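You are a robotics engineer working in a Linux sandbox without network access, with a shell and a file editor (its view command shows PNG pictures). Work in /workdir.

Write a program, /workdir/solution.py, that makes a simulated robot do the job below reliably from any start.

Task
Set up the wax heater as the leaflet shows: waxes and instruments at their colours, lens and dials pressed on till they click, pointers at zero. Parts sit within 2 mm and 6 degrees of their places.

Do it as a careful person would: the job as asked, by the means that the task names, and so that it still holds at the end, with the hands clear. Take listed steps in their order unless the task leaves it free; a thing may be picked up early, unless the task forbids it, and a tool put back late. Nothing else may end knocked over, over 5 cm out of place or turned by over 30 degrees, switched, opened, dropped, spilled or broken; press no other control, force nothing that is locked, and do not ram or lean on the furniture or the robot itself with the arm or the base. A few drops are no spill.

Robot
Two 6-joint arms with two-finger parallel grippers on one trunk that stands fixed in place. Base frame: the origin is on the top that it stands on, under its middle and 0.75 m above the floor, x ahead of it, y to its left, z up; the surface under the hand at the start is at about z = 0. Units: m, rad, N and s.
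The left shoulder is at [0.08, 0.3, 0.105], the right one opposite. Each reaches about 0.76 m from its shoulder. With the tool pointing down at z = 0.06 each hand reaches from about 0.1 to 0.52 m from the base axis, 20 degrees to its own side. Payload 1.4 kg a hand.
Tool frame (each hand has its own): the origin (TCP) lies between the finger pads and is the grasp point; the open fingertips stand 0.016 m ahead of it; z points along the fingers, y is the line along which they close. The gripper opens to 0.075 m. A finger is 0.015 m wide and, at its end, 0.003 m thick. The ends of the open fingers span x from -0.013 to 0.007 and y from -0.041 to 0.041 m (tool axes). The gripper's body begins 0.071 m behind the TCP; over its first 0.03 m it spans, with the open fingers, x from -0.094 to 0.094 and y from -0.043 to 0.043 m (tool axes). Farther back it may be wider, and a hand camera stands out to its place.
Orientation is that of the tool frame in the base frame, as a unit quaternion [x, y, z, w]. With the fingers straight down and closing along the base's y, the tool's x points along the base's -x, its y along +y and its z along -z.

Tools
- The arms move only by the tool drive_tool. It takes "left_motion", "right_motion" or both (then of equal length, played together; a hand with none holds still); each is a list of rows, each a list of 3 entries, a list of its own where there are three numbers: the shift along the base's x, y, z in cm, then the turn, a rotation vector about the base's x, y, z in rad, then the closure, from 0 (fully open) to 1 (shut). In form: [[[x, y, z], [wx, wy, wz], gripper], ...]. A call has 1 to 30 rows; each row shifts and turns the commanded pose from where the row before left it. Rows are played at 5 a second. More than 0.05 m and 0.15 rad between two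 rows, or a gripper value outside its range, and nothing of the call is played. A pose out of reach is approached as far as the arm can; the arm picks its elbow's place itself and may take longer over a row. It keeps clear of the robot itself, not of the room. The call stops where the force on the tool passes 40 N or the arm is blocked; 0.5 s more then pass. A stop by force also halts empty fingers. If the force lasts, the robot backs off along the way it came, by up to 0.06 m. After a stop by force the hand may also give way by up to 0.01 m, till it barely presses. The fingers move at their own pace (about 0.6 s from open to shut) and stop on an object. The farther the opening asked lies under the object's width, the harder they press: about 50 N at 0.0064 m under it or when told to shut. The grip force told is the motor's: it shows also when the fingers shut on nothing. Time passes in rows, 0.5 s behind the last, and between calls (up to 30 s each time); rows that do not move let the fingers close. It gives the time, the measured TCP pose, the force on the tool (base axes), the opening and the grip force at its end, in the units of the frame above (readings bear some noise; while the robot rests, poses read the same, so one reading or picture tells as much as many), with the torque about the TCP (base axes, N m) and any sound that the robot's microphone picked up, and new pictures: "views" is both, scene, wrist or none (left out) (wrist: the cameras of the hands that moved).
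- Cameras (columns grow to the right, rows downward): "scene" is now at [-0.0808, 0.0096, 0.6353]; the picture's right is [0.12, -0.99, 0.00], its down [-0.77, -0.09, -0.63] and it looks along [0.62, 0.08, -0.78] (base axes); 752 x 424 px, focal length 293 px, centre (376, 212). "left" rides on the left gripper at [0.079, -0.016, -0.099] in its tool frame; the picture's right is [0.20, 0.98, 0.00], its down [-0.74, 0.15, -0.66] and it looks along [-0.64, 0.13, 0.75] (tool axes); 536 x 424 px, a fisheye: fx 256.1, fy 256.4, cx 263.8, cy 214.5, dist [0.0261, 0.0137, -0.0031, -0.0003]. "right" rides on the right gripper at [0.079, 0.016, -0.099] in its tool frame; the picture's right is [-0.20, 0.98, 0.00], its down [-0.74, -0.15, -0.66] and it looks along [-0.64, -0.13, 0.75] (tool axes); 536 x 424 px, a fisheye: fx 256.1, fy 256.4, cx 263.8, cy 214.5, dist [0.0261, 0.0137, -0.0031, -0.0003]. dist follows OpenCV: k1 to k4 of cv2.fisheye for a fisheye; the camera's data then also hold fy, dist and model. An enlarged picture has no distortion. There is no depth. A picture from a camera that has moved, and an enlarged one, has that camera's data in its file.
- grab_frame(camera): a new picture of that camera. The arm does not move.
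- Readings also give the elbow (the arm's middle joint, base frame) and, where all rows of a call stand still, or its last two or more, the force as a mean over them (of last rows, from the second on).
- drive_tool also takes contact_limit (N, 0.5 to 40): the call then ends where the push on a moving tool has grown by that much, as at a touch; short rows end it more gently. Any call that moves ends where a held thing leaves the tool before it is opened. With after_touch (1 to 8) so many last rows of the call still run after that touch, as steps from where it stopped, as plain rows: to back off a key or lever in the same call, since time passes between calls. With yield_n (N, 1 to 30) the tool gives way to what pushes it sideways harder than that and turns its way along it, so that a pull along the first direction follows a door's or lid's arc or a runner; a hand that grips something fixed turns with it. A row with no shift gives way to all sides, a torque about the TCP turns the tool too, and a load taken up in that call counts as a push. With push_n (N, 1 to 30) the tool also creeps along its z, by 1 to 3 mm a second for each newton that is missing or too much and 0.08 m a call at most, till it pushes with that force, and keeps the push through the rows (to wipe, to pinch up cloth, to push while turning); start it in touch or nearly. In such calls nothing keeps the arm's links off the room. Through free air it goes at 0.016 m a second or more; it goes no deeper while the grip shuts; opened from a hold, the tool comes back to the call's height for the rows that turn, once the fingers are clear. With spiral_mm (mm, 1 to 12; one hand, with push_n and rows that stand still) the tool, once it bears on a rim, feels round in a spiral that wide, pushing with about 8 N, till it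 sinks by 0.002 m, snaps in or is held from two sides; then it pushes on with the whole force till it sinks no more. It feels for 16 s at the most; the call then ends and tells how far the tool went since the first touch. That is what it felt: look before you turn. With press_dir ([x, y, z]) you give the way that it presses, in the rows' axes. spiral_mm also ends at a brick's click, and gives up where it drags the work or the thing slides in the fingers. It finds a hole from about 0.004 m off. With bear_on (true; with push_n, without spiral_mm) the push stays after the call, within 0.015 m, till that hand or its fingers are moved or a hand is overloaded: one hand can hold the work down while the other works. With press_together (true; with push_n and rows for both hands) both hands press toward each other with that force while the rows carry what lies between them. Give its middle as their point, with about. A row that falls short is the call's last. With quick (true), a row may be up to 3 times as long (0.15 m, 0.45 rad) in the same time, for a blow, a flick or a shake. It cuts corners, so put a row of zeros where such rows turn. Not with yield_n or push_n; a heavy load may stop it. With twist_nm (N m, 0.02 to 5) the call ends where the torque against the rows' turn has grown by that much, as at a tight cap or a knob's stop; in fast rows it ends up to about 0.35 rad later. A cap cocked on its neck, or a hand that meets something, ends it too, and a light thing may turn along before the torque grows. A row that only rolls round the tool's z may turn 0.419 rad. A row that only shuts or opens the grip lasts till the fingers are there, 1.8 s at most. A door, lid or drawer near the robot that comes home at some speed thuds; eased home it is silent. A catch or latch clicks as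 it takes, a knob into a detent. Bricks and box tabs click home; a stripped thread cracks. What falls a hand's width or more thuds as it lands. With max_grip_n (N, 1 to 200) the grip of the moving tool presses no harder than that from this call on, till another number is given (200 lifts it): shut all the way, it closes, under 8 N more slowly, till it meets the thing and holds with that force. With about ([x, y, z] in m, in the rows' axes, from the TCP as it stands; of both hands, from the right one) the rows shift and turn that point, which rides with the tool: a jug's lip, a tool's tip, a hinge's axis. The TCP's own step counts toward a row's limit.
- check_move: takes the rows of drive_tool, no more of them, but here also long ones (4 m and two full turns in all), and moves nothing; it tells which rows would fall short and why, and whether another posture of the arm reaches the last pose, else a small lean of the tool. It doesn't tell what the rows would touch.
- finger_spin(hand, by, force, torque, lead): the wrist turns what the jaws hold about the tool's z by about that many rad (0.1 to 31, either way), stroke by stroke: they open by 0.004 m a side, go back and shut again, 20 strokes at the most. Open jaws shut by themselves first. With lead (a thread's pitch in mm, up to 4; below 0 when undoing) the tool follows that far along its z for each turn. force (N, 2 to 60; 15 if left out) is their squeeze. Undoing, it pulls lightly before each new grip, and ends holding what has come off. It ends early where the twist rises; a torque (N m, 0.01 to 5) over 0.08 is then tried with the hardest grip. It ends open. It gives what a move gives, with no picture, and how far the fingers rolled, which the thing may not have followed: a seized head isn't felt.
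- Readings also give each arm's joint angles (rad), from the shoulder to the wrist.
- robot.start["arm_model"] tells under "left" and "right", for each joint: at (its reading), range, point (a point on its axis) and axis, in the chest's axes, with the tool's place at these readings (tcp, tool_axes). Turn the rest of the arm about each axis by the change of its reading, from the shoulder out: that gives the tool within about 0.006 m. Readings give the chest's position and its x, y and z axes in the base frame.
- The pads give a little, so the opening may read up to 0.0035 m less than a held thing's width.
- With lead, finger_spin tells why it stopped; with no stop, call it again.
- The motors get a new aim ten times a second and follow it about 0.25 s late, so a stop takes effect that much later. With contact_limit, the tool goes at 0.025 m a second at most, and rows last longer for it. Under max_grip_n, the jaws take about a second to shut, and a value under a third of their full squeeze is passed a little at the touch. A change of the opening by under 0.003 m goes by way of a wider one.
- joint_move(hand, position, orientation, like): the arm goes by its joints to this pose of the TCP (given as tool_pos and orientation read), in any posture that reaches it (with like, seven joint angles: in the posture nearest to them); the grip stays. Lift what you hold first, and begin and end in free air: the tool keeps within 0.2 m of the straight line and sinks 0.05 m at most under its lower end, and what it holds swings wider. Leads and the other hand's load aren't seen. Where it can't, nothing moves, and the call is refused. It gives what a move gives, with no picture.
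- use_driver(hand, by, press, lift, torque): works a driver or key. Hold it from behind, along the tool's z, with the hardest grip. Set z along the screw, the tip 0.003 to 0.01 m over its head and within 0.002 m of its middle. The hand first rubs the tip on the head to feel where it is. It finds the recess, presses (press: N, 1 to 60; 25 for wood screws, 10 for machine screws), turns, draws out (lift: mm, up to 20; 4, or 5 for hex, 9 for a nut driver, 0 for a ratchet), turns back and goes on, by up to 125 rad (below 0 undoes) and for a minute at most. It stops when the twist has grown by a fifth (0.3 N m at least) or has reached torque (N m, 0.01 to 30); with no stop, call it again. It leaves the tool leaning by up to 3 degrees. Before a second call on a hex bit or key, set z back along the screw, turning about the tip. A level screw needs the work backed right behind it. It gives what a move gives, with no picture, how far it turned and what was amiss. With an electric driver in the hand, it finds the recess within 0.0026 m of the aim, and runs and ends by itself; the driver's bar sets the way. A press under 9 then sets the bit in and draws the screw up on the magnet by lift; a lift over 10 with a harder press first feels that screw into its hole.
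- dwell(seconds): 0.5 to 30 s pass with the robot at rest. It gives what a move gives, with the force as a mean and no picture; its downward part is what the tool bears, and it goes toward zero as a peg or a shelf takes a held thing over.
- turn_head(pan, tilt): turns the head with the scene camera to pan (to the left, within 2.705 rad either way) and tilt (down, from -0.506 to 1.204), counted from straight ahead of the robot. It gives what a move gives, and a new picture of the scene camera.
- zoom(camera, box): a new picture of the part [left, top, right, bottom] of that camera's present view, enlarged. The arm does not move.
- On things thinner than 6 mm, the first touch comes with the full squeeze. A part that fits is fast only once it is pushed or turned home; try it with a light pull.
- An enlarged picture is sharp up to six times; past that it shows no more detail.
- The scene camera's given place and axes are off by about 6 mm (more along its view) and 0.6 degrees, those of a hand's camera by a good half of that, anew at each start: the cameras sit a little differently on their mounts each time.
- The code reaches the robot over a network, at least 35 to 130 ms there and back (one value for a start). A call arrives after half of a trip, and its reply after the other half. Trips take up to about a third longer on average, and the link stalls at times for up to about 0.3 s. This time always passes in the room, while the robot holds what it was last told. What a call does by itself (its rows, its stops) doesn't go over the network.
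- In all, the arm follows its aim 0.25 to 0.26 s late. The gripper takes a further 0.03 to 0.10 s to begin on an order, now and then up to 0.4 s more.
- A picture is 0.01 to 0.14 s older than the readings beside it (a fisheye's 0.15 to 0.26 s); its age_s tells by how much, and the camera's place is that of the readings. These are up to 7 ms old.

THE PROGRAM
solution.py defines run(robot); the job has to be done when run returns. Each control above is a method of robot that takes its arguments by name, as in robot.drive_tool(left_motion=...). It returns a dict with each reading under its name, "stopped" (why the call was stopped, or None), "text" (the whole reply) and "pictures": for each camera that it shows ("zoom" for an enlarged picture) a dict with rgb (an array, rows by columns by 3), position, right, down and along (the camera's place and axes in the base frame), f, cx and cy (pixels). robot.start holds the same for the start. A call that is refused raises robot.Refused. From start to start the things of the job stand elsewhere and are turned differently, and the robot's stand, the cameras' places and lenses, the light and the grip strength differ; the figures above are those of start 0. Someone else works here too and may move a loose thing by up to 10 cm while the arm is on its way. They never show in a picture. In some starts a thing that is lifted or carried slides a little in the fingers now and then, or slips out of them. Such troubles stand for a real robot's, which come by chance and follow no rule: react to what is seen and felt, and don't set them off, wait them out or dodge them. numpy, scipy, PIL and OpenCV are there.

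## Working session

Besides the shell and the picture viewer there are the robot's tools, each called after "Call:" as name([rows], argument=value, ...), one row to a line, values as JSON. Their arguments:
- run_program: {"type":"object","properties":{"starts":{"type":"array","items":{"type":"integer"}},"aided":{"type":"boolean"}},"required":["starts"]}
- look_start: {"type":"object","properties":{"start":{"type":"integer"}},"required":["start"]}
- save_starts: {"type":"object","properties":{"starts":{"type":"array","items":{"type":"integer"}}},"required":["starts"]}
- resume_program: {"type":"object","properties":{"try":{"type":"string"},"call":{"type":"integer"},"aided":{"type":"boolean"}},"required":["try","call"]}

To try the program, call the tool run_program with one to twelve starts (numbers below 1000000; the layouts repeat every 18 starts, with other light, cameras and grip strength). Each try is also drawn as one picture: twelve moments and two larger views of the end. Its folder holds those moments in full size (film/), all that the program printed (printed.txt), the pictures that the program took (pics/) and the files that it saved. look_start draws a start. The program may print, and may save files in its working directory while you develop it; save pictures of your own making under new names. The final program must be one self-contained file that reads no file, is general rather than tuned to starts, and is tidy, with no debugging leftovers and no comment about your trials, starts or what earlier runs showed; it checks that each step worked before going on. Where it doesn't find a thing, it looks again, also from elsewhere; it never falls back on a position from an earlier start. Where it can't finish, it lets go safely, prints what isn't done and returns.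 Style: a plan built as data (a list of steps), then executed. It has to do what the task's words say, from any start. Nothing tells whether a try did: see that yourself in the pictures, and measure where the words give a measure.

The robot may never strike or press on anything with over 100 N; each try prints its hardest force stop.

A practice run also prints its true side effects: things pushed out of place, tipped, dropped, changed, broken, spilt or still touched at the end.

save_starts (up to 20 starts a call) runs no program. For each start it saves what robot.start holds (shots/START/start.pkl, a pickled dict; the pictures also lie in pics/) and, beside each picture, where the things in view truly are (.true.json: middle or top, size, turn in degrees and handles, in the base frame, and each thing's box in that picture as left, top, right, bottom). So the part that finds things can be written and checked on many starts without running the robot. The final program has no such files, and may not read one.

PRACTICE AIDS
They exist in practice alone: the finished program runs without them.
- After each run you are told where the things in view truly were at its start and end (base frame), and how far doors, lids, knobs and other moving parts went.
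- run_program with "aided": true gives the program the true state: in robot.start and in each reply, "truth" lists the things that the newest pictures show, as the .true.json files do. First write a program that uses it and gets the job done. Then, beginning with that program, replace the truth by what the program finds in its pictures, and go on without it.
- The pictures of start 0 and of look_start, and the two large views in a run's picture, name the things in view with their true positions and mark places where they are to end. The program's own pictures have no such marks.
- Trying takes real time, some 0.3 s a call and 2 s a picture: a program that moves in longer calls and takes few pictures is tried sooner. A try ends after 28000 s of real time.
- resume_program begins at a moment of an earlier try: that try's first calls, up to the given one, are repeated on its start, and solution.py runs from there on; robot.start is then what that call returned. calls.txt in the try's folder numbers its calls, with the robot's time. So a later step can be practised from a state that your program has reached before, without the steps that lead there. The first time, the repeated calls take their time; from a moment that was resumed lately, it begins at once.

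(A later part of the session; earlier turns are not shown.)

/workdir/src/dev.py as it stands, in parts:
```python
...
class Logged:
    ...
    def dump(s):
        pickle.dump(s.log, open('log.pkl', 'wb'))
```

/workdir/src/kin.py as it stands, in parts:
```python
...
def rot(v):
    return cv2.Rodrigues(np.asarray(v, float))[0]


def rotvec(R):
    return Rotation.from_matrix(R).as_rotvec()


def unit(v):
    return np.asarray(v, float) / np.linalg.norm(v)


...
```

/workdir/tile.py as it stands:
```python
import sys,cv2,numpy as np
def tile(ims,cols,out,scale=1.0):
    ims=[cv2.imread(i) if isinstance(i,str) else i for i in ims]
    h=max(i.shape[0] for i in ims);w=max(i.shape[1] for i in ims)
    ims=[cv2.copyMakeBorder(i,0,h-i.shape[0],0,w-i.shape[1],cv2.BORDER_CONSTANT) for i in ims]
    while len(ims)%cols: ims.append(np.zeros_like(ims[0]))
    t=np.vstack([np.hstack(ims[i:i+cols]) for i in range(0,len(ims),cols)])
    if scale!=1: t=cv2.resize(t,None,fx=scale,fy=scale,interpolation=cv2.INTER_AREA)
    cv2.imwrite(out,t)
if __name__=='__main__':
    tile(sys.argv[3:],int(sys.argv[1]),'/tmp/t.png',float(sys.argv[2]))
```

```bash
cd /workdir; d=$(ls -d runs/* | tail -1); echo $d; cat $d/printed.txt; ls $d/pics | grep png | tr '\n' ' '
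```

```text
runs/005_start3
1 left 3.5 [0.2617 0.2993 0.4961] [ 1.7 -0.7 -3.9] [0.1621 0.8104 0.    ] None [0.0, -0.5, -0.9]
1 right 3.5 [ 0.262  -0.2992  0.4975] [ 2.   0.8 -2.5] [ 0.1621  0.8104 -0.1621] None [0.0, -0.8, -1.1]
1798001296.9628634 848.641850931
[ 75.  82. 290. 203.] 900.0 1050.9 455.0
[268.  82. 484. 203.] 900.4 376.0 455.1
[462.  82. 677. 203.] 900.0 -298.9 455.0
[ 75. 190. 290. 311.] 900.0 1050.9 77.1
[268. 190. 484. 311.] 900.4 376.0 77.0
[462. 190. 677. 311.] 900.0 -298.9 77.1
1798001300.658974 852.337961159
10 left 8.3 [0.246  0.1336 0.2207] [0.0343 0.6831 0.7   ] [-0.3214 -0.2939 -0.5168] None [-0.9, -0.5, 0.3]
11 left 9.5 [0.2456 0.1332 0.2012] [-0.3657  0.2831  1.2   ] [-0.0823 -0.3471 -0.2067] None [-1.0, 1.2, -1.4]
13 left 10.7 [0.2956 0.0862 0.1588] [-2.4361  0.0663 -1.2   ] [ 0.2029 -0.1555  0.0675] None [-1.6, 1.4, 0.4]
15 left 12.1 [0.352  0.1644 0.1595] [ 1.3936 -1.6302 -0.5   ] [ 0.1259 -0.2104  0.2578] None [0.0, -0.5, 0.2]
17 left 13.5 [0.2973 0.0865 0.1601] [-0.7361  0.3663  0.1   ] [-0.28    0.1519 -0.0893] None [0.4, 0.4, 0.3]
19 left 14.9 [0.2242 0.0247 0.1598] [-0.0028 -0.6412 -0.2   ] [-0.4836  0.1209  0.0111] None [-0.9, 1.5, -0.8]
21 left 16.4 [0.2983 0.0864 0.158 ] [ 0.2639  0.2663 -2.    ] [0.3605 0.2839 0.2007] None [-0.2, -0.6, -1.0]
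23 left 17.8 [0.3825 0.009  0.1509] [-2.5  1.   0.9] [-0.0156  0.2944  0.2722] None [-0.7, 1.9, -0.8]
25 left 19.0 [0.3851 0.0066 0.1109] [ 0.1 -1.4  0.9] [-0.1214 -0.051   0.1544] None [1.1, -0.4, -0.3]
28 left 20.2 [0.3844 0.0084 0.151 ] [-0.6  0.4  1. ] [-0.2658 -0.1154  0.14  ] None [-0.5, 0.8, -0.9]
30 left 21.9 [0.3645 0.0268 0.1484] [ 1.8159 -1.25   -1.6   ] [-0.0919  0.1283 -0.0252] None [-0.1, -0.7, 0.0]
32 left 24.3 [0.3625 0.0277 0.1485] [-0.1841 -0.35   -1.5   ] [0.4388 0.2257 0.0688] None [0.1, -0.3, 0.1]
34 left 26.5 [0.2108 0.1641 0.3017] [ 2.0274 -2.2336  1.7   ] [-0.2737 -0.2762 -0.2422] None [0.4, -0.4, 2.2]
36 left 29.8 [0.2613 0.3009 0.498 ] [ 1.3  0.9 -2. ] [0.1621 0.6483 0.1621] None [0.7, -1.6, -0.7]
37 right 33.0 [ 0.242  -0.1284  0.2199] [ 0.5412 -0.3671 -0.1   ] [ 0.0048 -0.0558 -0.5855] None [0.4, -0.8, 0.0]
38 right 34.1 [ 0.2418 -0.1284  0.2018] [ 0.3412 -0.3671  1.8   ] [ 0.5456 -0.3489 -0.3717] None [0.1, -0.1, 0.0]
40 right 35.3 [ 0.292  -0.0811  0.1608] [-0.2673 -1.2179  0.8   ] [ 0.1543 -0.1932  0.1393] None [-0.4, -2.5, -0.6]
42 right 36.7 [ 0.2192 -0.0199  0.1586] [ 2.3559  1.1736 -1.4   ] [0.1896 0.2628 0.0949] None [0.9, -0.5, 1.0]
44 right 38.1 [ 0.2918 -0.0805  0.1601] [-0.4673 -0.6179  0.1   ] [-0.0214 -0.0067 -0.1168] None [0.0, 0.2, -0.5]
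46 right 39.6 [ 0.3462 -0.1584  0.1589] [-0.7427 -0.047  -1.1   ] [-0.2934 -0.4043 -0.0484] None [-1.2, -0.4, 0.2]
48 right 41.0 [ 0.2924 -0.08    0.1607] [ 0.1327 -0.1179  0.7   ] [-0.2814  0.0018  0.0166] None [0.8, -0.5, 0.7]
50 right 42.4 [0.3863 0.0061 0.152 ] [ 1.3 -1.9  2. ] [-0.159  -0.1478 -0.2555] None [-1.9, -2.6, -0.9]
52 right 43.8 [0.3861 0.007  0.1074] [ 1.1 -1.  -2.6] [-0.5142  0.0719 -0.1702] None [2.7, 2.7, 1.9]
55 right 45.1 [0.3857 0.0062 0.1515] [ 0.7 -1.8  1.5] [ 0.0783 -0.4411 -0.2186] None [-1.4, -1.1, -1.1]
57 right 46.8 [ 0.3642 -0.0102  0.1489] [ 0.9751  2.4361 -1.1   ] [-0.117  -0.0353 -0.2859] None [0.4, 0.1, 1.0]
59 right 49.2 [ 0.363  -0.0126  0.1488] [-0.2249  0.0361 -1.2   ] [-0.2078  0.4041  0.2147] None [-0.1, 0.3, -0.7]
61 right 51.5 [ 0.2066 -0.1619  0.301 ] [1.4329 0.5263 1.    ] [-0.0006 -0.0692 -0.1322] None [-1.1, 1.6, 1.7]
63 right 54.7 [ 0.2634 -0.2994  0.4972] [ 3.4  0.6 -2.8] [ 0.2431  0.8104 -0.081 ] None [0.7, 0.0, -0.3]
1798001375.1430185 926.822006383
000_left.png 000_right.png 000_scene.png 002_scene.png 003_zoom.png 004_zoom.png 005_zoom.png 006_zoom.png 007_zoom.png 008_zoom.png 009_zoom.png 012_left.png 015_left.png 017_left.png 019_left.png 021_left.png 024_left.png 026_left.png 028_left.png 029_zoom.png 031_left.png 034_left.png 036_left.png 038_left.png 043_right.png 046_right.png 048_right.png 050_right.png 052_right.png 055_right.png 057_right.png 059_right.png 060_zoom.png 062_right.png 065_right.png 067_right.png 069_right.png 
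```

```bash
cd /workdir
cat > load.py <<'EOF'
import pickle,glob,json,os,cv2,numpy as np
def load(d,images=True):
    log=pickle.load(open(d+'/log.pkl','rb'))
    files=sorted(glob.glob(d+'/pics/*.png'),key=lambda f:int(os.path.basename(f).split('_')[0]))
    by={}
    for f in files: by.setdefault(os.path.basename(f)[:-4].split('_')[1],[]).append(f)
    for name,kw,r in log:
        for c,p in r['pictures'].items():
            if by.get(c):
                p['file']=by[c].pop(0)
                if images: p['rgb']=cv2.imread(p['file'])[:,:,::-1].copy()
    return log
EOF
d=runs/005_start3/pics; python3 tile.py 3 0.8 $d/00[3-8]_zoom.png $d/002_scene.png $d/009_zoom.png
```

```text
(no output)
```

View /tmp/t.png

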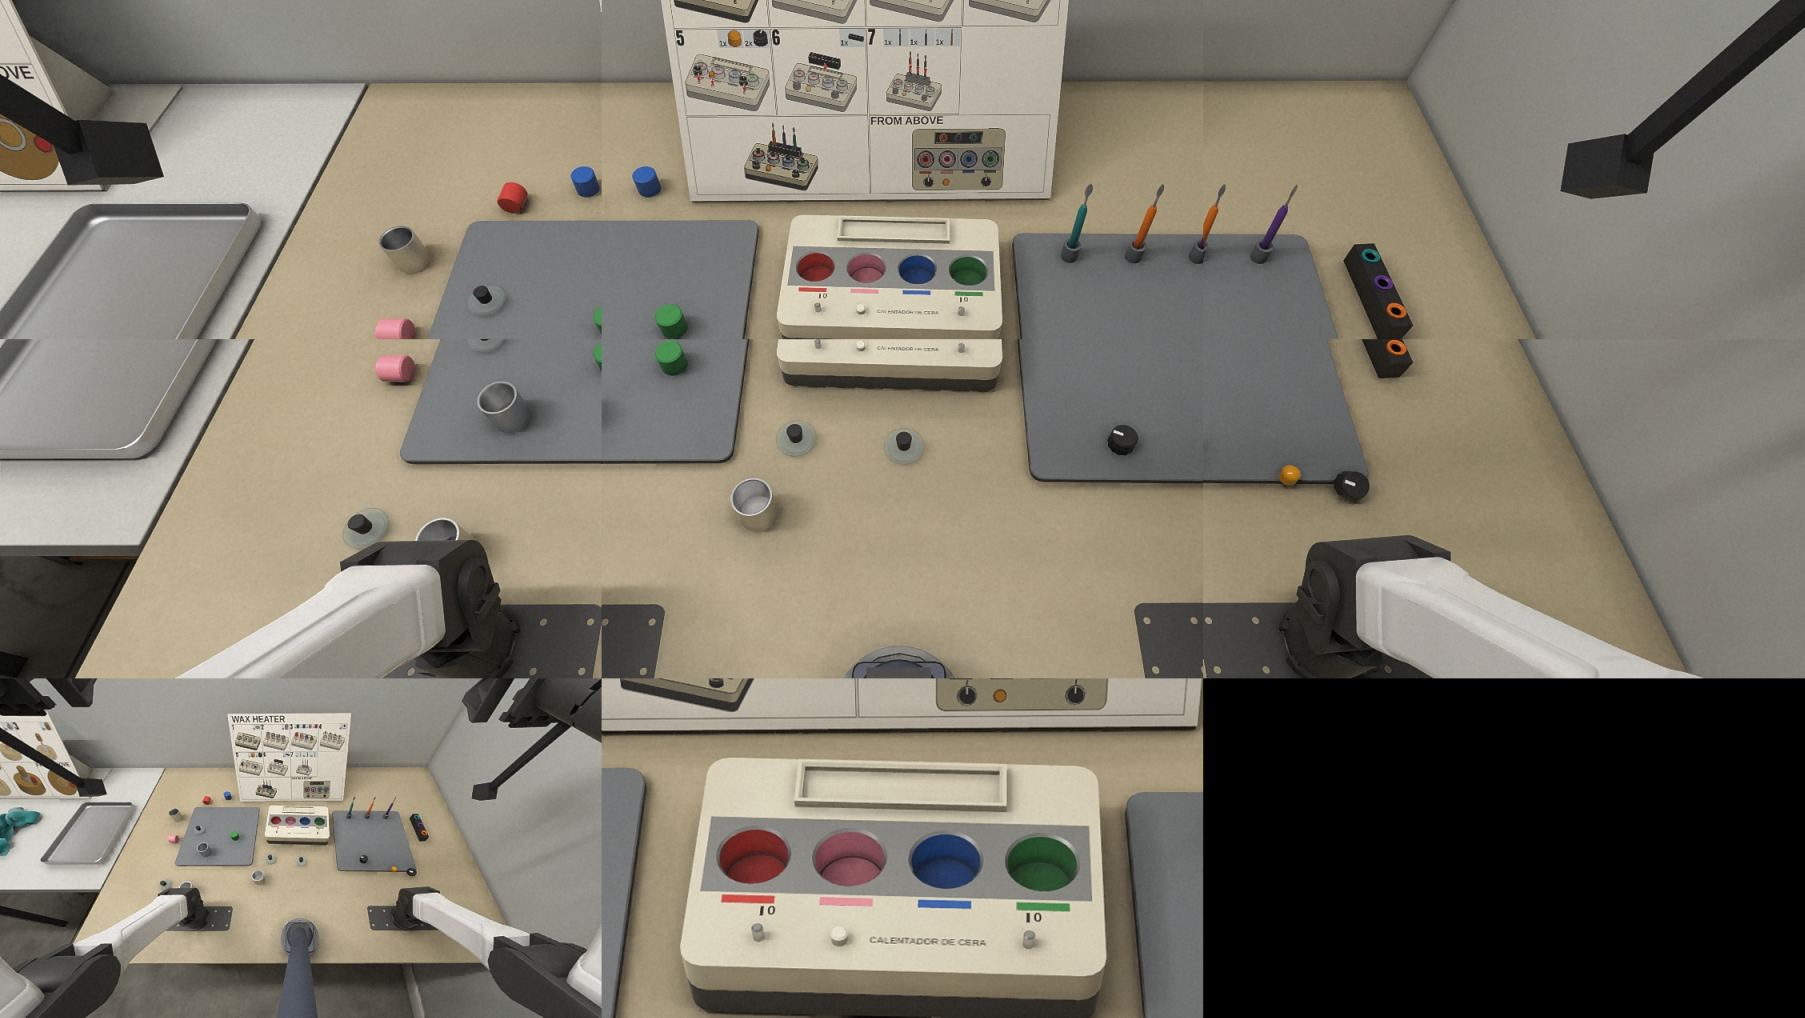

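```bash
cd /workdir; cat > src/cam.py <<'EOF'


# ---------------------------------------------------------------- cameras
class View:
    """A picture with its camera: axes R (columns right, down, along) and place p."""

    def __init__(self, pic):
        self.rgb = np.ascontiguousarray(pic['rgb'][:, :, :3]) if 'rgb' in pic else None
        self.p = np.array(pic['position'], float)
        u, _, vt = np.linalg.svd(np.array([pic['right'], pic['down'], pic['along']], float).T)
        self.R = u @ vt
        self.f = np.array([pic['f'], pic.get('fy') or pic['f']], float)
        self.c = np.array([pic['cx'], pic['cy']], float) - 0.5
        self.dist = np.array(pic['dist'], float) if pic.get('model') == 'fisheye' else None

    def bend(self, theta):
        t2 = theta * theta
        k = self.dist
        return theta * (1 + t2 * (k[0] + t2 * (k[1] + t2 * (k[2] + t2 * k[3]))))

    def pixels(self, local):
        """Pixels of points given in the camera's own axes."""
        if self.dist is None:
            return local[..., :2] / np.maximum(local[..., 2:], 1e-4) * self.f + self.c
        r = np.hypot(local[..., 0], local[..., 1]) + 1e-12
        scale = self.bend(np.arctan2(r, local[..., 2])) / r
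        return local[..., :2] * scale[..., None] * self.f + self.c

    def project(self, points):
        return self.pixels((np.asarray(points, float) - self.p) @ self.R)

    def rays(self, px):
        xy = (np.asarray(px, float) - self.c) / self.f
        if self.dist is None:
            local = np.concatenate([xy, np.ones_like(xy[..., :1])], -1)
        else:
            r = np.linalg.norm(xy, axis=-1, keepdims=True) + 1e-12
            theta = r.copy()
            for _ in range(6):
                theta = theta * r / self.bend(theta)
            local = np.concatenate([xy / r * np.sin(theta), np.cos(theta)], -1)
        return local / np.linalg.norm(local, axis=-1, keepdims=True) @ self.R.T

    def on_level(self, px, z):
        d = self.rays(px)
        return self.p + d * ((z - self.p[2]) / np.minimum(d[..., 2:], -1e-3))
EOF
cat > lib.py <<'EOF'
import sys
sys.path.insert(0,'/workdir')
from load import load
from tile import tile
for f in ['kin','cam']: exec(open(f'/workdir/src/{f}.py').read())
np.set_printoptions(precision=4,suppress=True,linewidth=170)
EOF
python3 - <<'EOF'
from lib import *
ims=[]
for s in (3,):
    log=load(f'runs/005_start{s}')
    H=[t for t in log[0][2]['truth'] if t['name']=='wax heater'][0]
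    z=[r['pictures']['zoom'] for n,k,r in log if n=='zoom']
    v=View(z[6]); Rh=rot(Z*np.radians(H['yaw'])); c=np.array(H['centre']); c[2]=0.05
    gx,gy=np.meshgrid(np.arange(-0.125,0.125,0.0002),np.arange(0.085,-0.085,-0.0002))
    P=np.stack([gx,gy,0*gx],-1)@Rh.T+c
    m=v.project(P).astype(np.float32)
    im=cv2.remap(v.rgb,m[...,0],m[...,1],cv2.INTER_CUBIC)[:,:,::-1].copy()
    for x in range(-120,121,10): cv2.line(im,(625+5*x,0),(625+5*x,10 if x%50 else 25),(0,0,255),1)
    for y in range(-80,81,10): cv2.line(im,(0,425+5*y),(10 if y%50 else 25,425+5*y),(0,0,255),1)
    cv2.imwrite('/tmp/a.png',im)
    tile([z[7]['rgb'][:,:,::-1],z[8]['rgb'][:,:,::-1]],2,'/tmp/t.png')
    print([t for t in log[9][2]['truth']][:1])
    names={}
    for n,k,r in log:
        for t in r.get('truth',[]): names[t['name']]=t
    for n,t in names.items(): print(t)
EOF
```

```text
[{'name': 'wax heater', 'centre': [0.385, 0.008, 0.028], 'size': [0.22, 0.144, 0.055], 'yaw': -92.0, 'tilt': 0, 'foot_top_z': [0.0, 0.055]}]
{'name': 'wax heater', 'centre': [0.385, 0.008, 0.028], 'size': [0.22, 0.144, 0.055], 'yaw': -92.0, 'tilt': 0, 'foot_top_z': [0.0, 0.055]}
{'name': 'red wax plug', 'centre': [0.52, 0.376, 0.013], 'size': [0.027, 0.027, 0.026], 'yaw': 85.0, 'tilt': 90, 'foot_top_z': [-0.003, 0.029]}
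{'name': 'steel wax pot', 'centre': [0.179, 0.13, 0.019], 'size': [0.036, 0.036, 0.038], 'yaw': 151.0, 'tilt': 0, 'foot_top_z': [0.0, 0.038]}
{'name': 'pink wax plug', 'centre': [0.333, 0.45, 0.013], 'size': [0.027, 0.027, 0.026], 'yaw': 179.0, 'tilt': 90, 'foot_top_z': [-0.003, 0.029]}
{'name': 'clear pot lid', 'centre': [0.371, 0.367, 0.02], 'size': [0.039, 0.039, 0.023], 'yaw': 69.0, 'tilt': 0, 'foot_top_z': [0.008, 0.031]}
{'name': 'blue wax plug', 'centre': [0.545, 0.296, 0.013], 'size': [0.027, 0.027, 0.026], 'yaw': 61.0, 'tilt': 0, 'foot_top_z': [0.0, 0.026]}
{'name': 'green wax plug', 'centre': [0.339, 0.231, 0.021], 'size': [0.027, 0.027, 0.026], 'yaw': 28.0, 'tilt': 0, 'foot_top_z': [0.008, 0.034]}
{'name': 'instrument stand', 'centre': [0.38, -0.437, 0.015], 'size': [0.108, 0.022, 0.03], 'yaw': 3.0, 'tilt': 0, 'foot_top_z': [0.0, 0.03]}
{'name': 'orange waxing instrument', 'centre': [0.433, -0.256, 0.062], 'size': [0.009, 0.009, 0.108], 'yaw': -91.0, 'tilt': 0, 'foot_top_z': [0.008, 0.116]}
{'name': 'purple waxing instrument', 'centre': [0.432, -0.326, 0.062], 'size': [0.009, 0.009, 0.108], 'yaw': -91.0, 'tilt': 0, 'foot_top_z': [0.008, 0.116]}
{'name': 'teal waxing instrument', 'centre': [0.434, -0.186, 0.062], 'size': [0.009, 0.009, 0.108], 'yaw': -91.0, 'tilt': 0, 'foot_top_z': [0.008, 0.116]}
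{'name': 'heater dial', 'centre': [0.246, -0.213, 0.016], 'size': [0.026, 0.026, 0.016], 'yaw': -23.0, 'tilt': 0, 'foot_top_z': [0.008, 0.025]}
```

View /tmp/a.png

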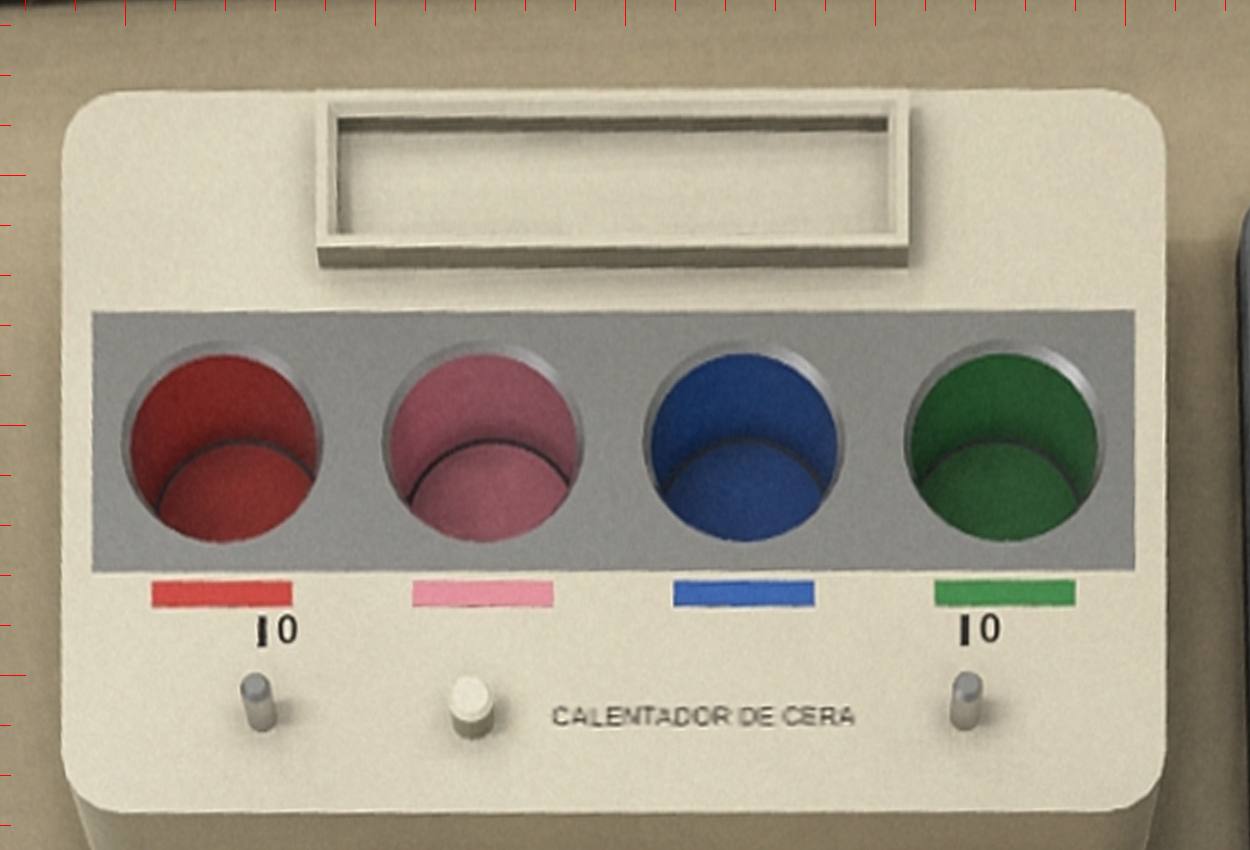

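View /tmp/t.png

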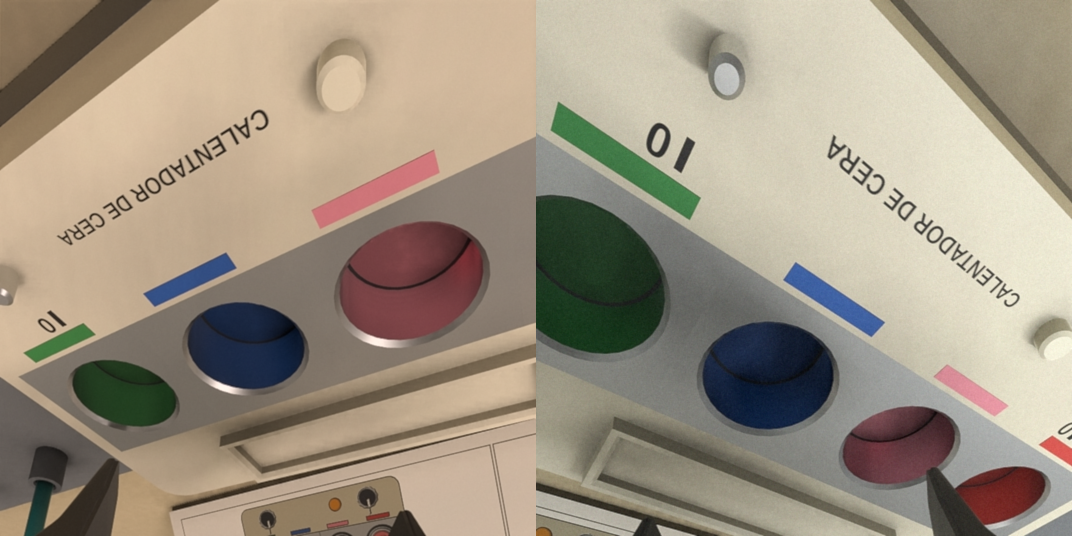

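```bash
cd /workdir
cat > src/fit.py <<'EOF'


# ---------------------------------------------------------------- fitting outlines to pictures
class Pose:
    def __init__(self, p, R=np.eye(3)):
        self.p, self.R = np.array(p, float), np.array(R, float)

    def __matmul__(self, other):
        if isinstance(other, Pose):
            return Pose(self.R @ other.p + self.p, self.R @ other.R)
        return np.asarray(other, float) @ self.R.T + self.p

    @property
    def inv(self):
        return Pose(-self.R.T @ self.p, self.R.T)

    @property
    def up(self):
        return self.R[:, 2]

    def moved(self, shift, turn=(0, 0, 0)):
        return Pose(self.p + shift, rot(turn) @ self.R)

    def minus(self, other):
        return np.concatenate([self.p - other.p, rotvec(self.R @ other.R.T)])


def segment(a, b, step, tag):
    """Edge samples: rows of point, tangent and tag. Seen from outside, the marked side lies to the left."""
    a, b = np.array(a, float), np.array(b, float)
    n = max(2, int(np.linalg.norm(b - a) / step))
    points = a + (b - a) * ((np.arange(n) + 0.5) / n)[:, None]
    return np.column_stack([points, np.tile(unit(b - a), (n, 1)), np.full(n, tag)])


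def arc(centre, radius, n, tag, start=0.0, end=2 * np.pi):
    a = start + (end - start) * (np.arange(n) + 0.5) / n
    c, s, o = np.cos(a), np.sin(a), np.zeros(n)
    way = np.sign(end - start)
    return np.column_stack([np.column_stack([c, s, o]) * radius + centre, -s * way, c * way, o, np.full(n, tag)])


def rectangle(x0, x1, y0, y1, z, step, tag):
    c = [(x0, y0, z), (x1, y0, z), (x1, y1, z), (x0, y1, z)]
    return np.vstack([segment(c[i], c[(i + 1) % 4], step, tag) for i in range(4)])


def sample(image, px):
    px = px.astype(np.float32)
    return cv2.remap(image, px[..., 0], px[..., 1], cv2.INTER_LINEAR, borderMode=cv2.BORDER_REPLICATE)


def spread(shift, turn):
    """Information matrix of a pose that is known to within these shifts and turns."""
    return np.diag(1.0 / np.concatenate([np.broadcast_to(shift, 3), np.broadcast_to(turn, 3)]) ** 2)


class Fit:
    """Moves a shape till its edges lie on the picture's edges."""

    def __init__(self, view, shape, hidden=None):
        self.view, self.shape, self.hidden = view, shape, hidden
        self.blurred = {}

    def image(self, step):
        if step not in self.blurred:
            image = self.shape.channels(self.view)
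            self.blurred[step] = cv2.GaussianBlur(image, (0, 0), 0.7 * step)
        return self.blurred[step]

    def lay(self, pose):
        """The visible edge samples: points, pixels, normals (toward the marked side) and tags."""
        view = self.view
        edges = self.shape.edges(pose.inv @ view.p)
        P = pose @ edges[:, :3]
        u = view.project(P)
        t = view.project(P + edges[:, 3:6] @ pose.R.T * 1e-4) - u
        t /= np.linalg.norm(t, axis=1, keepdims=True) + 1e-12
        h, w = view.rgb.shape[:2]
        ok = (u[:, 0] > 3) & (u[:, 0] < w - 4) & (u[:, 1] > 3) & (u[:, 1] < h - 4) & ((P - view.p) @ view.R[:, 2] > 0.01)
        if self.hidden is not None and ok.any():
            ok[ok] = ~self.hidden(P[ok], u[ok])
        return P[ok], u[ok], np.column_stack([t[:, 1], -t[:, 0]])[ok], edges[ok, 6].astype(int)

    def strength(self, u, n, tags, half, step):
        s = np.arange(-half - 1, half + 2) * step
        line = sample(self.image(step), u[:, None] + n[:, None] * s[None, :, None]).reshape(len(u), len(s), -1)
        return s[1:-1], self.shape.contrast(line[:, 2:], line[:, :-2], tags)

    def run(self, pose, info, reach, prior=None, rounds=2):
        """Refines pose, searching reach pixels around the edges; returns self with pose, info, score and count."""
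        prior = prior or pose
        self.pose, self.info, self.score, self.count = pose, info, 0.0, 0
        stages = [reach]
        while stages[-1] > 3.1:
            stages.append(max(3.0, stages[-1] * 0.55))
        for reach in stages + stages[-1:] * (rounds - 1):
            P, u, n, tags = self.lay(pose)
            if len(P) < 8:
                return self
            step = 1 if reach <= 9 else 2 if reach <= 20 else 4
            s, g = self.strength(u, n, tags, int(np.ceil(reach / step)) + 1, step)
            left, mid, right = g[:, :-2], g[:, 1:-1], g[:, 2:]
            peak = np.where((mid >= left) & (mid > right), np.tanh(np.maximum(mid, 0)) ** 2, 0)
            where = s[1:-1] + step * np.clip(0.5 * (left - right) / np.minimum(left - 2 * mid + right, -1e-9), -0.5, 0.5)
            slope = np.stack([((self.view.project(P + e * 1e-5) - u) * n).sum(1) for e in np.eye(3)], 1) * 1e5
            J = np.hstack([slope, np.cross(P - pose.p, slope)])
            off = pose.minus(prior)
            d = np.zeros(6)
            for width in np.geomspace(reach * 0.6, max(0.6, reach * 0.2), 6):
                miss = where - (J @ d)[:, None]
                like = peak * np.exp(-0.5 * (miss / width) ** 2)
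                like /= like.sum(1, keepdims=True) + 0.08
                weight = like.sum(1) * min(1.0, 60.0 / len(P)) / (0.6 * width) ** 2
                goal = (like * where).sum(1) / (like.sum(1) + 1e-9)
                H = J.T @ (J * weight[:, None])
                d = np.linalg.solve(H + info, J.T @ (weight * goal) - info @ off)
            pose = pose.moved(d[:3], d[3:])
        miss = where - (J @ d)[:, None]
        self.support = (peak * np.exp(-0.5 * (miss / 1.0) ** 2)).max(1)
        self.miss, self.tags, self.points, self.slope = goal - J @ d, tags, P, slope
        self.pose, self.info, self.score, self.count = pose, H, float(self.support.mean()), len(P)
        return self

    def search(self, pose, reach, step=2):
        """Shifts pose across the line of sight to where its outline meets the most edges."""
        P, u, n, tags = self.lay(pose)
        if len(P) < 8:
            return pose
        keep = slice(None, None, len(P) // 150 + 1)
        u, n, tags = u[keep], n[keep], tags[keep]
        g = np.arange(-reach, reach + 1, step)
        shifts = np.stack(np.meshgrid(g, g), -1).reshape(-1, 2)
        image, at = self.image(step), u[:, None] + shifts[None]
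        a, b = (sample(image, at + n[:, None] * k * step).reshape(len(u), len(shifts), -1) for k in (1, -1))
        total = np.tanh(np.maximum(self.shape.contrast(a, b, tags), 0)).mean(0)
        best = shifts[np.argmax(total * (1 - 0.15 * (shifts ** 2).sum(1) / reach ** 2))]
        mid = P.mean(0)
        turn = np.cross(unit(mid - self.view.p), self.view.rays(self.view.project(mid) + best))
        return Pose(self.view.p + rot(turn) @ (pose.p - self.view.p), rot(turn) @ pose.R)
EOF
cat > src/heater.py <<'EOF'


# ---------------------------------------------------------------- the heater
DECK = 0.046
WAXES = ('red', 'pink', 'blue', 'green')
WELL_X, WELL_Y = (-0.078, -0.026, 0.026, 0.078), 0.002


class HeaterShape:
    """The marks on the heater's deck. Its axes: x toward the green well, y toward the stand."""
    CREAM, GREY = (215, 208, 185), (135, 137, 135)
    BARS = ((205, 72, 65), (232, 142, 160), (58, 105, 180), (65, 138, 72))
    WELLS = ((120, 35, 32), (145, 72, 90), (25, 55, 112), (35, 85, 42))

    def __init__(self):
        rows = [rectangle(-0.104, 0.104, -0.024, 0.028, DECK, 0.004, 0)]
        steps = [np.subtract(self.GREY, self.CREAM)]
        for x, bar in zip(WELL_X, self.BARS):
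            rows.append(rectangle(x - 0.014, x + 0.014, -0.031, -0.026, DECK, 0.002, len(steps)))
            steps.append(np.subtract(bar, self.CREAM))
        for x, well in zip(WELL_X, self.WELLS):
            rows.append(arc((x, WELL_Y, DECK - 0.0015), 0.0185, 32, len(steps)))
            steps.append(np.subtract(well, self.GREY))
        for x in (-0.07, 0.07):
            rows.append(rectangle(x - 0.0008, x + 0.0008, -0.039, -0.033, DECK, 0.002, len(steps)))
        steps.append(-np.array(self.CREAM) * 0.7)
        rim = [((-0.098, -0.072), (0.098, -0.072)), ((0.11, -0.06), (0.11, 0.06)),
               ((0.098, 0.072), (-0.098, 0.072)), ((-0.11, 0.06), (-0.11, -0.06))]
        rows += [segment((*a, DECK), (*b, DECK), 0.005, len(steps)) for a, b in rim]
        steps.append(np.array([50, 55, 65]))
        self.rows, self.steps = np.vstack(rows), np.array(steps, float)
        self.open_wells = [True] * 4

    def edges(self, eye):
        rows, tag = self.rows, self.rows[:, 6].astype(int)
        out = np.column_stack([rows[:, 4], -rows[:, 3]])
        sight = eye - rows[:, :3]
        behind_lip = (out * sight[:, :2]).sum(1) > 0.7 * sight[:, 2]
        well = (tag >= 5) & (tag < 9)
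        return rows[~(well & (behind_lip | ~np.array(self.open_wells)[(tag - 5) % 4]))]

    def channels(self, view):
        return view.rgb.astype(np.float32)

    def contrast(self, inner, outer, tags):
        step = self.steps[tags][:, None]
        size = np.linalg.norm(step, axis=2)
        d = (inner - outer) / ((inner + outer).mean(2, keepdims=True) / 340 + 0.15)
        along = (d * step).sum(2) / size
        across = np.sqrt(np.maximum((d * d).sum(2) - along ** 2, 0))
        return (along - 0.7 * across) / (0.16 * size)
EOF
sed -i "s/\['kin','cam'\]/['kin','cam','fit','heater']/" lib.py
cat >> lib.py <<'EOF'
def draw(fit,pose=None,scale=1,im=None,col=(0,255,0)):
    if im is None: im=cv2.resize(fit.view.rgb[:,:,::-1],None,fx=scale,fy=scale,interpolation=cv2.INTER_CUBIC).copy()
    P,u,n,t=fit.lay(pose or fit.pose)
    for a in u: cv2.circle(im,tuple(np.round(((a+.5)*scale-.5)*8).astype(int)),6,col,-1,cv2.LINE_AA,3)
    return im
EOF
cat > /tmp/x.py <<'EOF'
from lib import *
import pickle,time
out={};ims=[]
S=HeaterShape()
for s in (0,3,11,13):
    log=load(f'runs/005_start{s}')
    H=[t for t in log[0][2]['truth'] if t['name']=='wax heater'][0]
    T=Pose([*H['centre'][:2],0],rot(Z*np.radians(H['yaw'])))
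    last=None
    for i,(n,k,r) in enumerate(log):
        if 'left_tool_pos' in r: last=r
        if n in('grab_frame','zoom') and i>8:
            v=View(list(r['pictures'].values())[0]); cam=k['camera']
            F=Fit(v,S); t0=time.time()
            p=F.search(T,int(v.f[0]*0.14),4 if v.f[0]>400 else 2)
            F.run(p,spread(0.02,0.1),v.f[0]*0.04)
            d=F.pose.minus(T)
            if s==3 and len(ims)<12 and cam!='scene' and i%2==1: ims.append(draw(F))
            if cam!='scene':
                tool=Pose(last[cam+'_tool_pos'],Rotation.from_quat(last[cam+'_orientation']).as_matrix())
                tr=T@F.pose.inv@tool; e=tr.minus(tool)
                out.setdefault((s,cam),[]).append(dict(q=np.delete(last[cam+'_joint angles'],2),v=(v.p,v.R),fit=(F.pose.p,F.pose.R),T=(T.p,T.R),info=F.info,score=F.score,n=n,tool=(tool.p,tool.R)))
                if s==3: print(s,cam,n[:4],'%.2f %d %.2fs'%(F.score,F.count,time.time()-t0),np.round(e[:3]*1000,1),np.round(np.degrees(tool.R.T@e[3:]),2),np.round(np.delete(last[cam+'_joint angles'],2),2))
            else: print(s,'scene',F.score,d[:3]*1000,np.degrees(d[3:]))
pickle.dump(out,open('/tmp/cal.pkl','wb'))
tile(ims[:6],3,'/tmp/t.png')
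EOF
python3 - < /tmp/x.py
```

```text
0 scene 0.9295940783236085 [ 8.3761 -4.4978  3.0716] [-0.4911 -0.6246  0.4536]
3 scene 0.9334362632041829 [-6.9924  2.4398  6.3168] [-0.1118  0.0724  0.0058]
3 left grab 0.74 487 0.04s [-6.3 -7.8 10.8] [-1.29 -3.78  1.19] [ 0.73 -0.2   1.7   1.29  1.57 -0.  ]
3 left grab 0.74 492 0.04s [ -6.5 -10.    7.3] [-1.5  -3.32  1.4 ] [0.74 0.19 1.46 1.31 1.58 0.01]
3 left grab 0.52 491 0.04s [-3.4 -6.   7.9] [-2.99 -1.91  1.29] [ 0.46  0.2   1.44  1.34  1.48 -0.56]
3 left grab 0.74 492 0.04s [-5.5 -9.1  7. ] [-1.5  -3.24  1.2 ] [ 0.73  0.2   1.46  1.31  1.57 -0.  ]
3 left grab 0.68 484 0.04s [ -9.1 -12.7   4.8] [ 0.08 -4.01  0.92] [1.   0.2  1.45 1.34 1.66 0.57]
3 left grab 0.73 492 0.04s [ -6.2 -10.1   7.1] [-1.6  -3.35  1.42] [0.73 0.21 1.45 1.32 1.57 0.  ]
3 left grab 0.89 466 0.04s [-9.1 -9.5  9.3] [-1.41 -3.12  1.5 ] [0.73 0.41 1.25 1.06 1.57 0.  ]
3 left grab 0.87 479 0.04s [-9.5 -9.6  9.5] [-1.58 -3.26  1.57] [0.73 0.4  1.41 0.89 1.57 0.  ]
3 left zoom 0.83 329 0.06s [-9.5 -9.5  9.4] [-1.53 -3.37  1.6 ] [0.73 0.4  1.41 0.89 1.57 0.  ]
3 left grab 0.89 450 0.05s [-9.  -9.5  9.8] [-1.37 -3.13  1.49] [0.73 0.41 1.25 1.05 1.57 0.  ]
3 left grab 0.88 500 0.05s [ -8.4 -10.    9.5] [ 0.36 -3.59  0.64] [0.77 0.33 1.36 1.08 1.78 0.49]
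3 left grab 0.86 453 0.05s [-7.4 -8.   8.9] [-2.98 -1.96  2.16] [ 0.7   0.33  1.36  1.08  1.36 -0.49]
3 left grab 0.73 485 0.05s [-9.2 -5.1 14.7] [-0.89 -3.51  1.05] [ 0.73 -0.56  1.62  1.3   1.57 -0.  ]
3 right grab 0.66 486 0.05s [  0.9 -17.1  -3. ] [-0.04  5.65 -0.69] [ 0.76 -0.2   1.7   1.29  1.57  0.  ]
3 right grab 0.67 494 0.05s [  2.2 -17.5   2.1] [-0.31  5.88 -0.69] [ 0.76  0.19  1.46  1.31  1.57 -0.  ]
3 right grab 0.60 487 0.05s [  5.1 -19.   -0.7] [ 3.49  4.73 -1.1 ] [1.03 0.21 1.44 1.34 1.66 0.56]
3 right grab 0.67 494 0.05s [  1.9 -16.8   1.7] [-0.11  5.91 -0.77] [0.76 0.2  1.45 1.32 1.57 0.  ]
3 right grab 0.54 489 0.05s [ -0.9 -11.5   0.5] [-2.77  4.53 -0.37] [ 0.49  0.19  1.46  1.34  1.48 -0.56]
3 right grab 0.67 494 0.05s [  2.1 -17.4   1.7] [-0.16  5.84 -0.68] [0.76 0.2  1.44 1.32 1.57 0.  ]
3 right grab 0.83 494 0.06s [  1.1 -19.3  -7.9] [ 0.38  5.7  -0.99] [0.76 0.46 1.16 1.08 1.57 0.  ]
3 right grab 0.77 495 0.04s [  1.6 -19.7  -8.3] [ 0.27  6.1  -0.9 ] [0.76 0.45 1.35 0.91 1.58 0.  ]
3 right zoom 0.80 336 0.05s [  1.1 -19.9  -8.2] [ 0.43  5.62 -1.05] [0.76 0.45 1.35 0.91 1.58 0.  ]
3 right grab 0.83 494 0.05s [  1.  -19.2  -8. ] [ 0.36  5.69 -0.97] [ 0.76  0.45  1.18  1.07  1.57 -0.  ]
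3 right grab 0.78 500 0.04s [  1.5 -19.1  -7.3] [-2.26  5.04 -0.01] [ 0.73  0.37  1.29  1.09  1.36 -0.49]
3 right grab 0.88 507 0.05s [ -0.1 -16.2  -6.9] [ 2.9   4.91 -2.12] [0.8  0.37 1.3  1.1  1.79 0.49]
3 right grab 0.72 484 0.04s [  1.3 -14.1 -15.6] [ 0.24  5.52 -0.73] [ 0.76 -0.56  1.61  1.3   1.57  0.  ]
11 scene 0.9380338288196554 [10.6401 -4.5951 -3.4219] [-0.2084 -0.5415 -0.1361]
13 scene 0.9358672924294931 [ 5.5613 -1.6324  0.4818] [-0.0896 -0.667  -0.6075]
```

View /tmp/t.png

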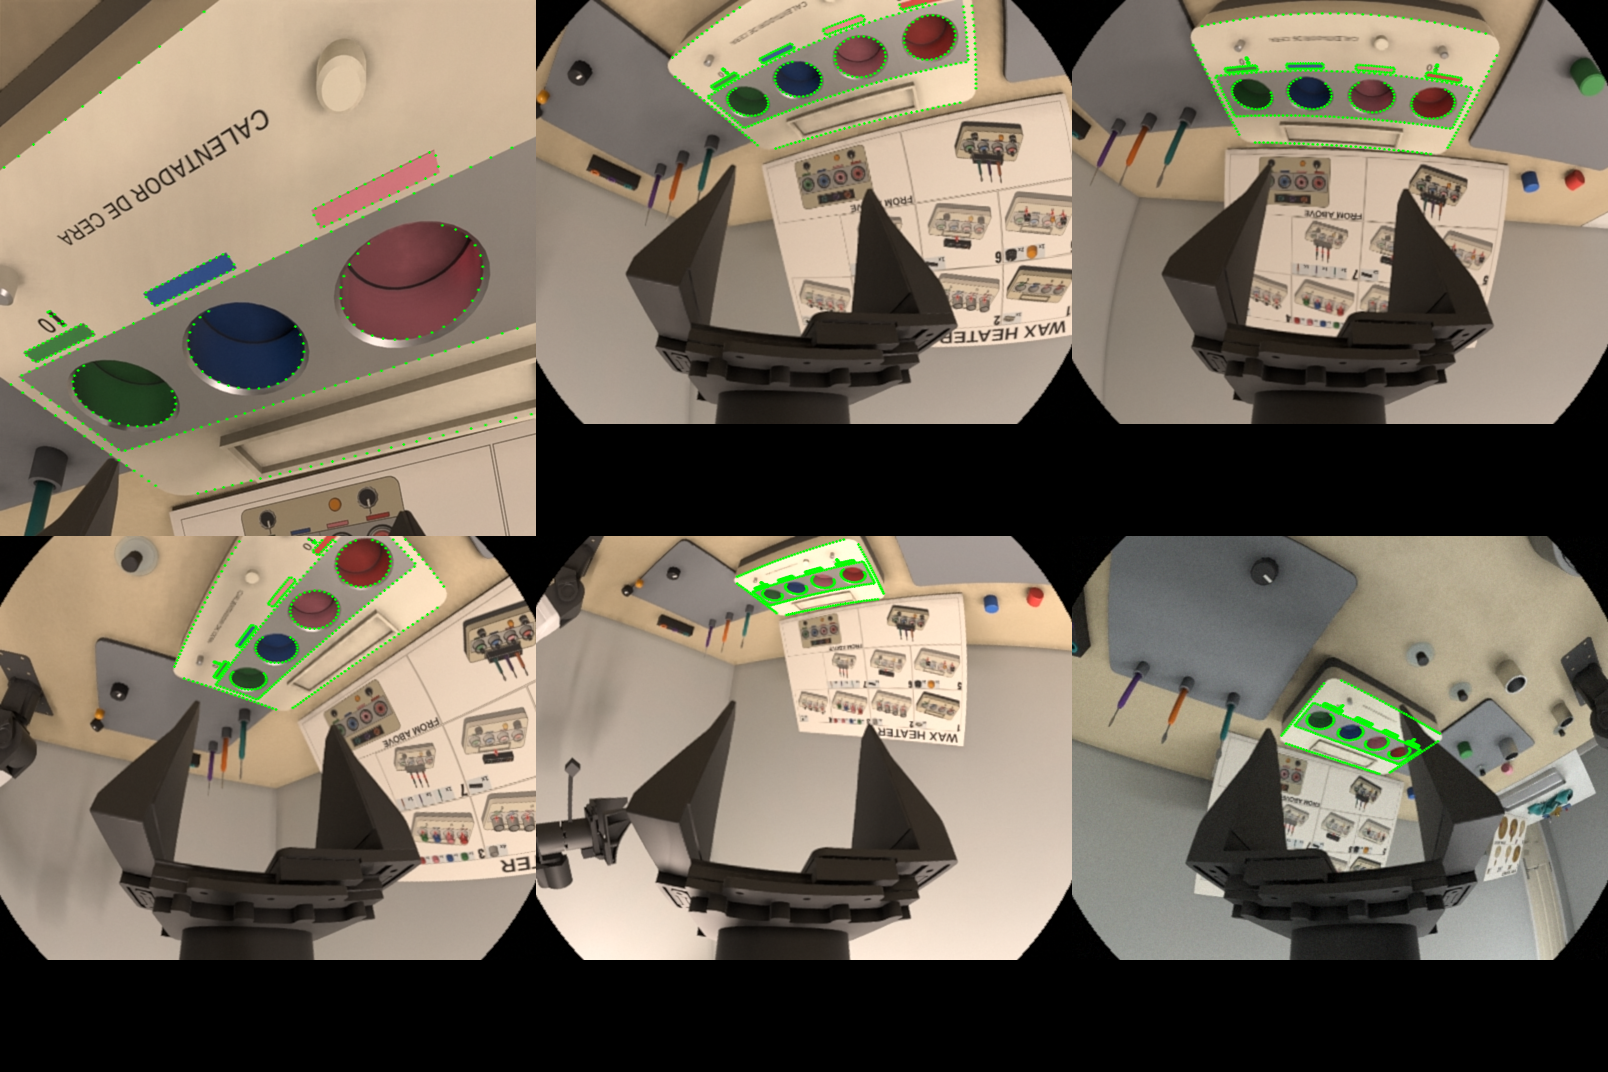

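```bash
cd /workdir; cat > /tmp/x.py <<'EOF'
from lib import *
import pickle,time
from scipy.optimize import least_squares
names='px py0 py1 bw by0 by1 bz wr wz wy tw ty0 ty1 ox oy0 oy1 oz tx'.split()
p0=np.array([104,-24,28,14,-31,-26,0,18.5,-1.5,2,.8,-39,-33,110,-72,72,0,70.])
def rows(p):
    px,py0,py1,bw,by0,by1,bz,wr,wz,wy,tw,ty0,ty1,ox,oy0,oy1,oz,tx=p/1000
    def rect(x0,x1,y0,y1,z,nx,ny,tag):
        c=[(x0,y0,z),(x1,y0,z),(x1,y1,z),(x0,y1,z)]
        return np.vstack([seg(c[i],c[(i+1)%4],[nx,ny][i%2],tag) for i in range(4)])
    def seg(a,b,n,tag): return segment(a,b,np.linalg.norm(np.subtract(a,b))/(n+.5),tag)
    R=[rect(-px,px,py0,py1,DECK,50,12,0)]
    for i,x in enumerate(WELL_X): R.append(rect(x-bw,x+bw,by0,by1,DECK+bz,12,2,1+i))
    for i,x in enumerate(WELL_X): R.append(arc((x,wy,DECK+wz),wr,32,5+i))
    for x in(-tx,tx): R.append(rect(x-tw,x+tw,ty0,ty1,DECK,2,3,9))
    z=DECK+oz
    R+=[seg((-.095,oy0,z),(.095,oy0,z),38,10),seg((ox,-.057,z),(ox,.057,z),22,10),seg((.095,oy1,z),(-.095,oy1,z),38,10),seg((-ox,.057,z),(-ox,-.057,z),22,10)]
    return np.vstack(R)
S=HeaterShape()
V=[]
for s in (0,3,11,13):
    log=load(f'runs/005_start{s}')
    H=[t for t in log[0][2]['truth'] if t['name']=='wax heater'][0]
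    T=Pose([*H['centre'][:2],0],rot(Z*np.radians(H['yaw'])))
    for i,(n,k,r) in enumerate(log):
        if n=='zoom' and i>8 or (n=='grab_frame' and log[i-1][2][k['camera']+'_tool_pos'][2]<0.155):
            v=View(list(r['pictures'].values())[0]); F=Fit(v,S)
            F.run(F.search(T,int(v.f[0]*0.14),4 if v.f[0]>400 else 2),spread(0.02,0.1),v.f[0]*0.04); V.append(F)
for useall in (0,1):
  p=p0.copy()
  for it in range(4):
    S.rows=np.column_stack([rows(p)]); base=S.rows.copy(); D=np.stack([(rows(p+e*0.01)-base)[:,:3]/0.01 for e in np.eye(len(p))],2)
    A=np.eye(len(p))*1.0;b=-(p-p0)*1.0; cs=[]
    for F in V:
        if (F.view.dist is not None)!=bool(useall): continue
        F.run(F.pose,spread(0.02,0.1),3)
        idx=np.array([np.argmin(np.linalg.norm(base[:,:3]-q,axis=1)) for q in F.pose.inv@F.points])
        Jp=np.einsum('ni,nik->nk',F.slope@F.pose.R,D[idx]); J=np.hstack([F.slope,np.cross(F.points-F.pose.p,F.slope),np.ones((len(idx),0))])
        w=F.support/(1+(F.miss/0.5)**2)
        M=np.hstack([J,Jp]);Hh=M.T@(M*w[:,None]);g=M.T@(w*F.miss)
        K=np.linalg.solve(Hh[:6,:6],Hh[:6,6:]); A+=Hh[6:,6:]-Hh[6:,:6]@K; b+=g[6:]-K.T@g[:6]; cs.append(np.sqrt((w*F.miss**2).sum()/w.sum()))
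    p=p+np.linalg.solve(A,b)
  print('fisheye' if useall else 'zoom',np.mean(cs),dict(zip(names,np.round(p,2).tolist())))
EOF
python3 - < /tmp/x.py
```

```text
zoom 0.16705792230632177 {'px': 103.84, 'py0': -23.97, 'py1': 27.77, 'bw': 13.98, 'by0': -30.96, 'by1': -25.93, 'bz': 0.02, 'wr': 18.62, 'wz': -1.85, 'wy': 1.99, 'tw': 0.74, 'ty0': -38.89, 'ty1': -32.91, 'ox': 110.1, 'oy0': -71.97, 'oy1': 71.87, 'oz': -0.03, 'tx': 70.0}
fisheye 0.2146038337114653 {'px': 103.8, 'py0': -23.7, 'py1': 27.77, 'bw': 13.84, 'by0': -30.8, 'by1': -26.26, 'bz': 0.15, 'wr': 18.56, 'wz': -1.89, 'wy': 1.93, 'tw': 0.95, 'ty0': -38.82, 'ty1': -33.2, 'ox': 109.98, 'oy0': -72.32, 'oy1': 72.39, 'oz': 0.55, 'tx': 69.97}
```

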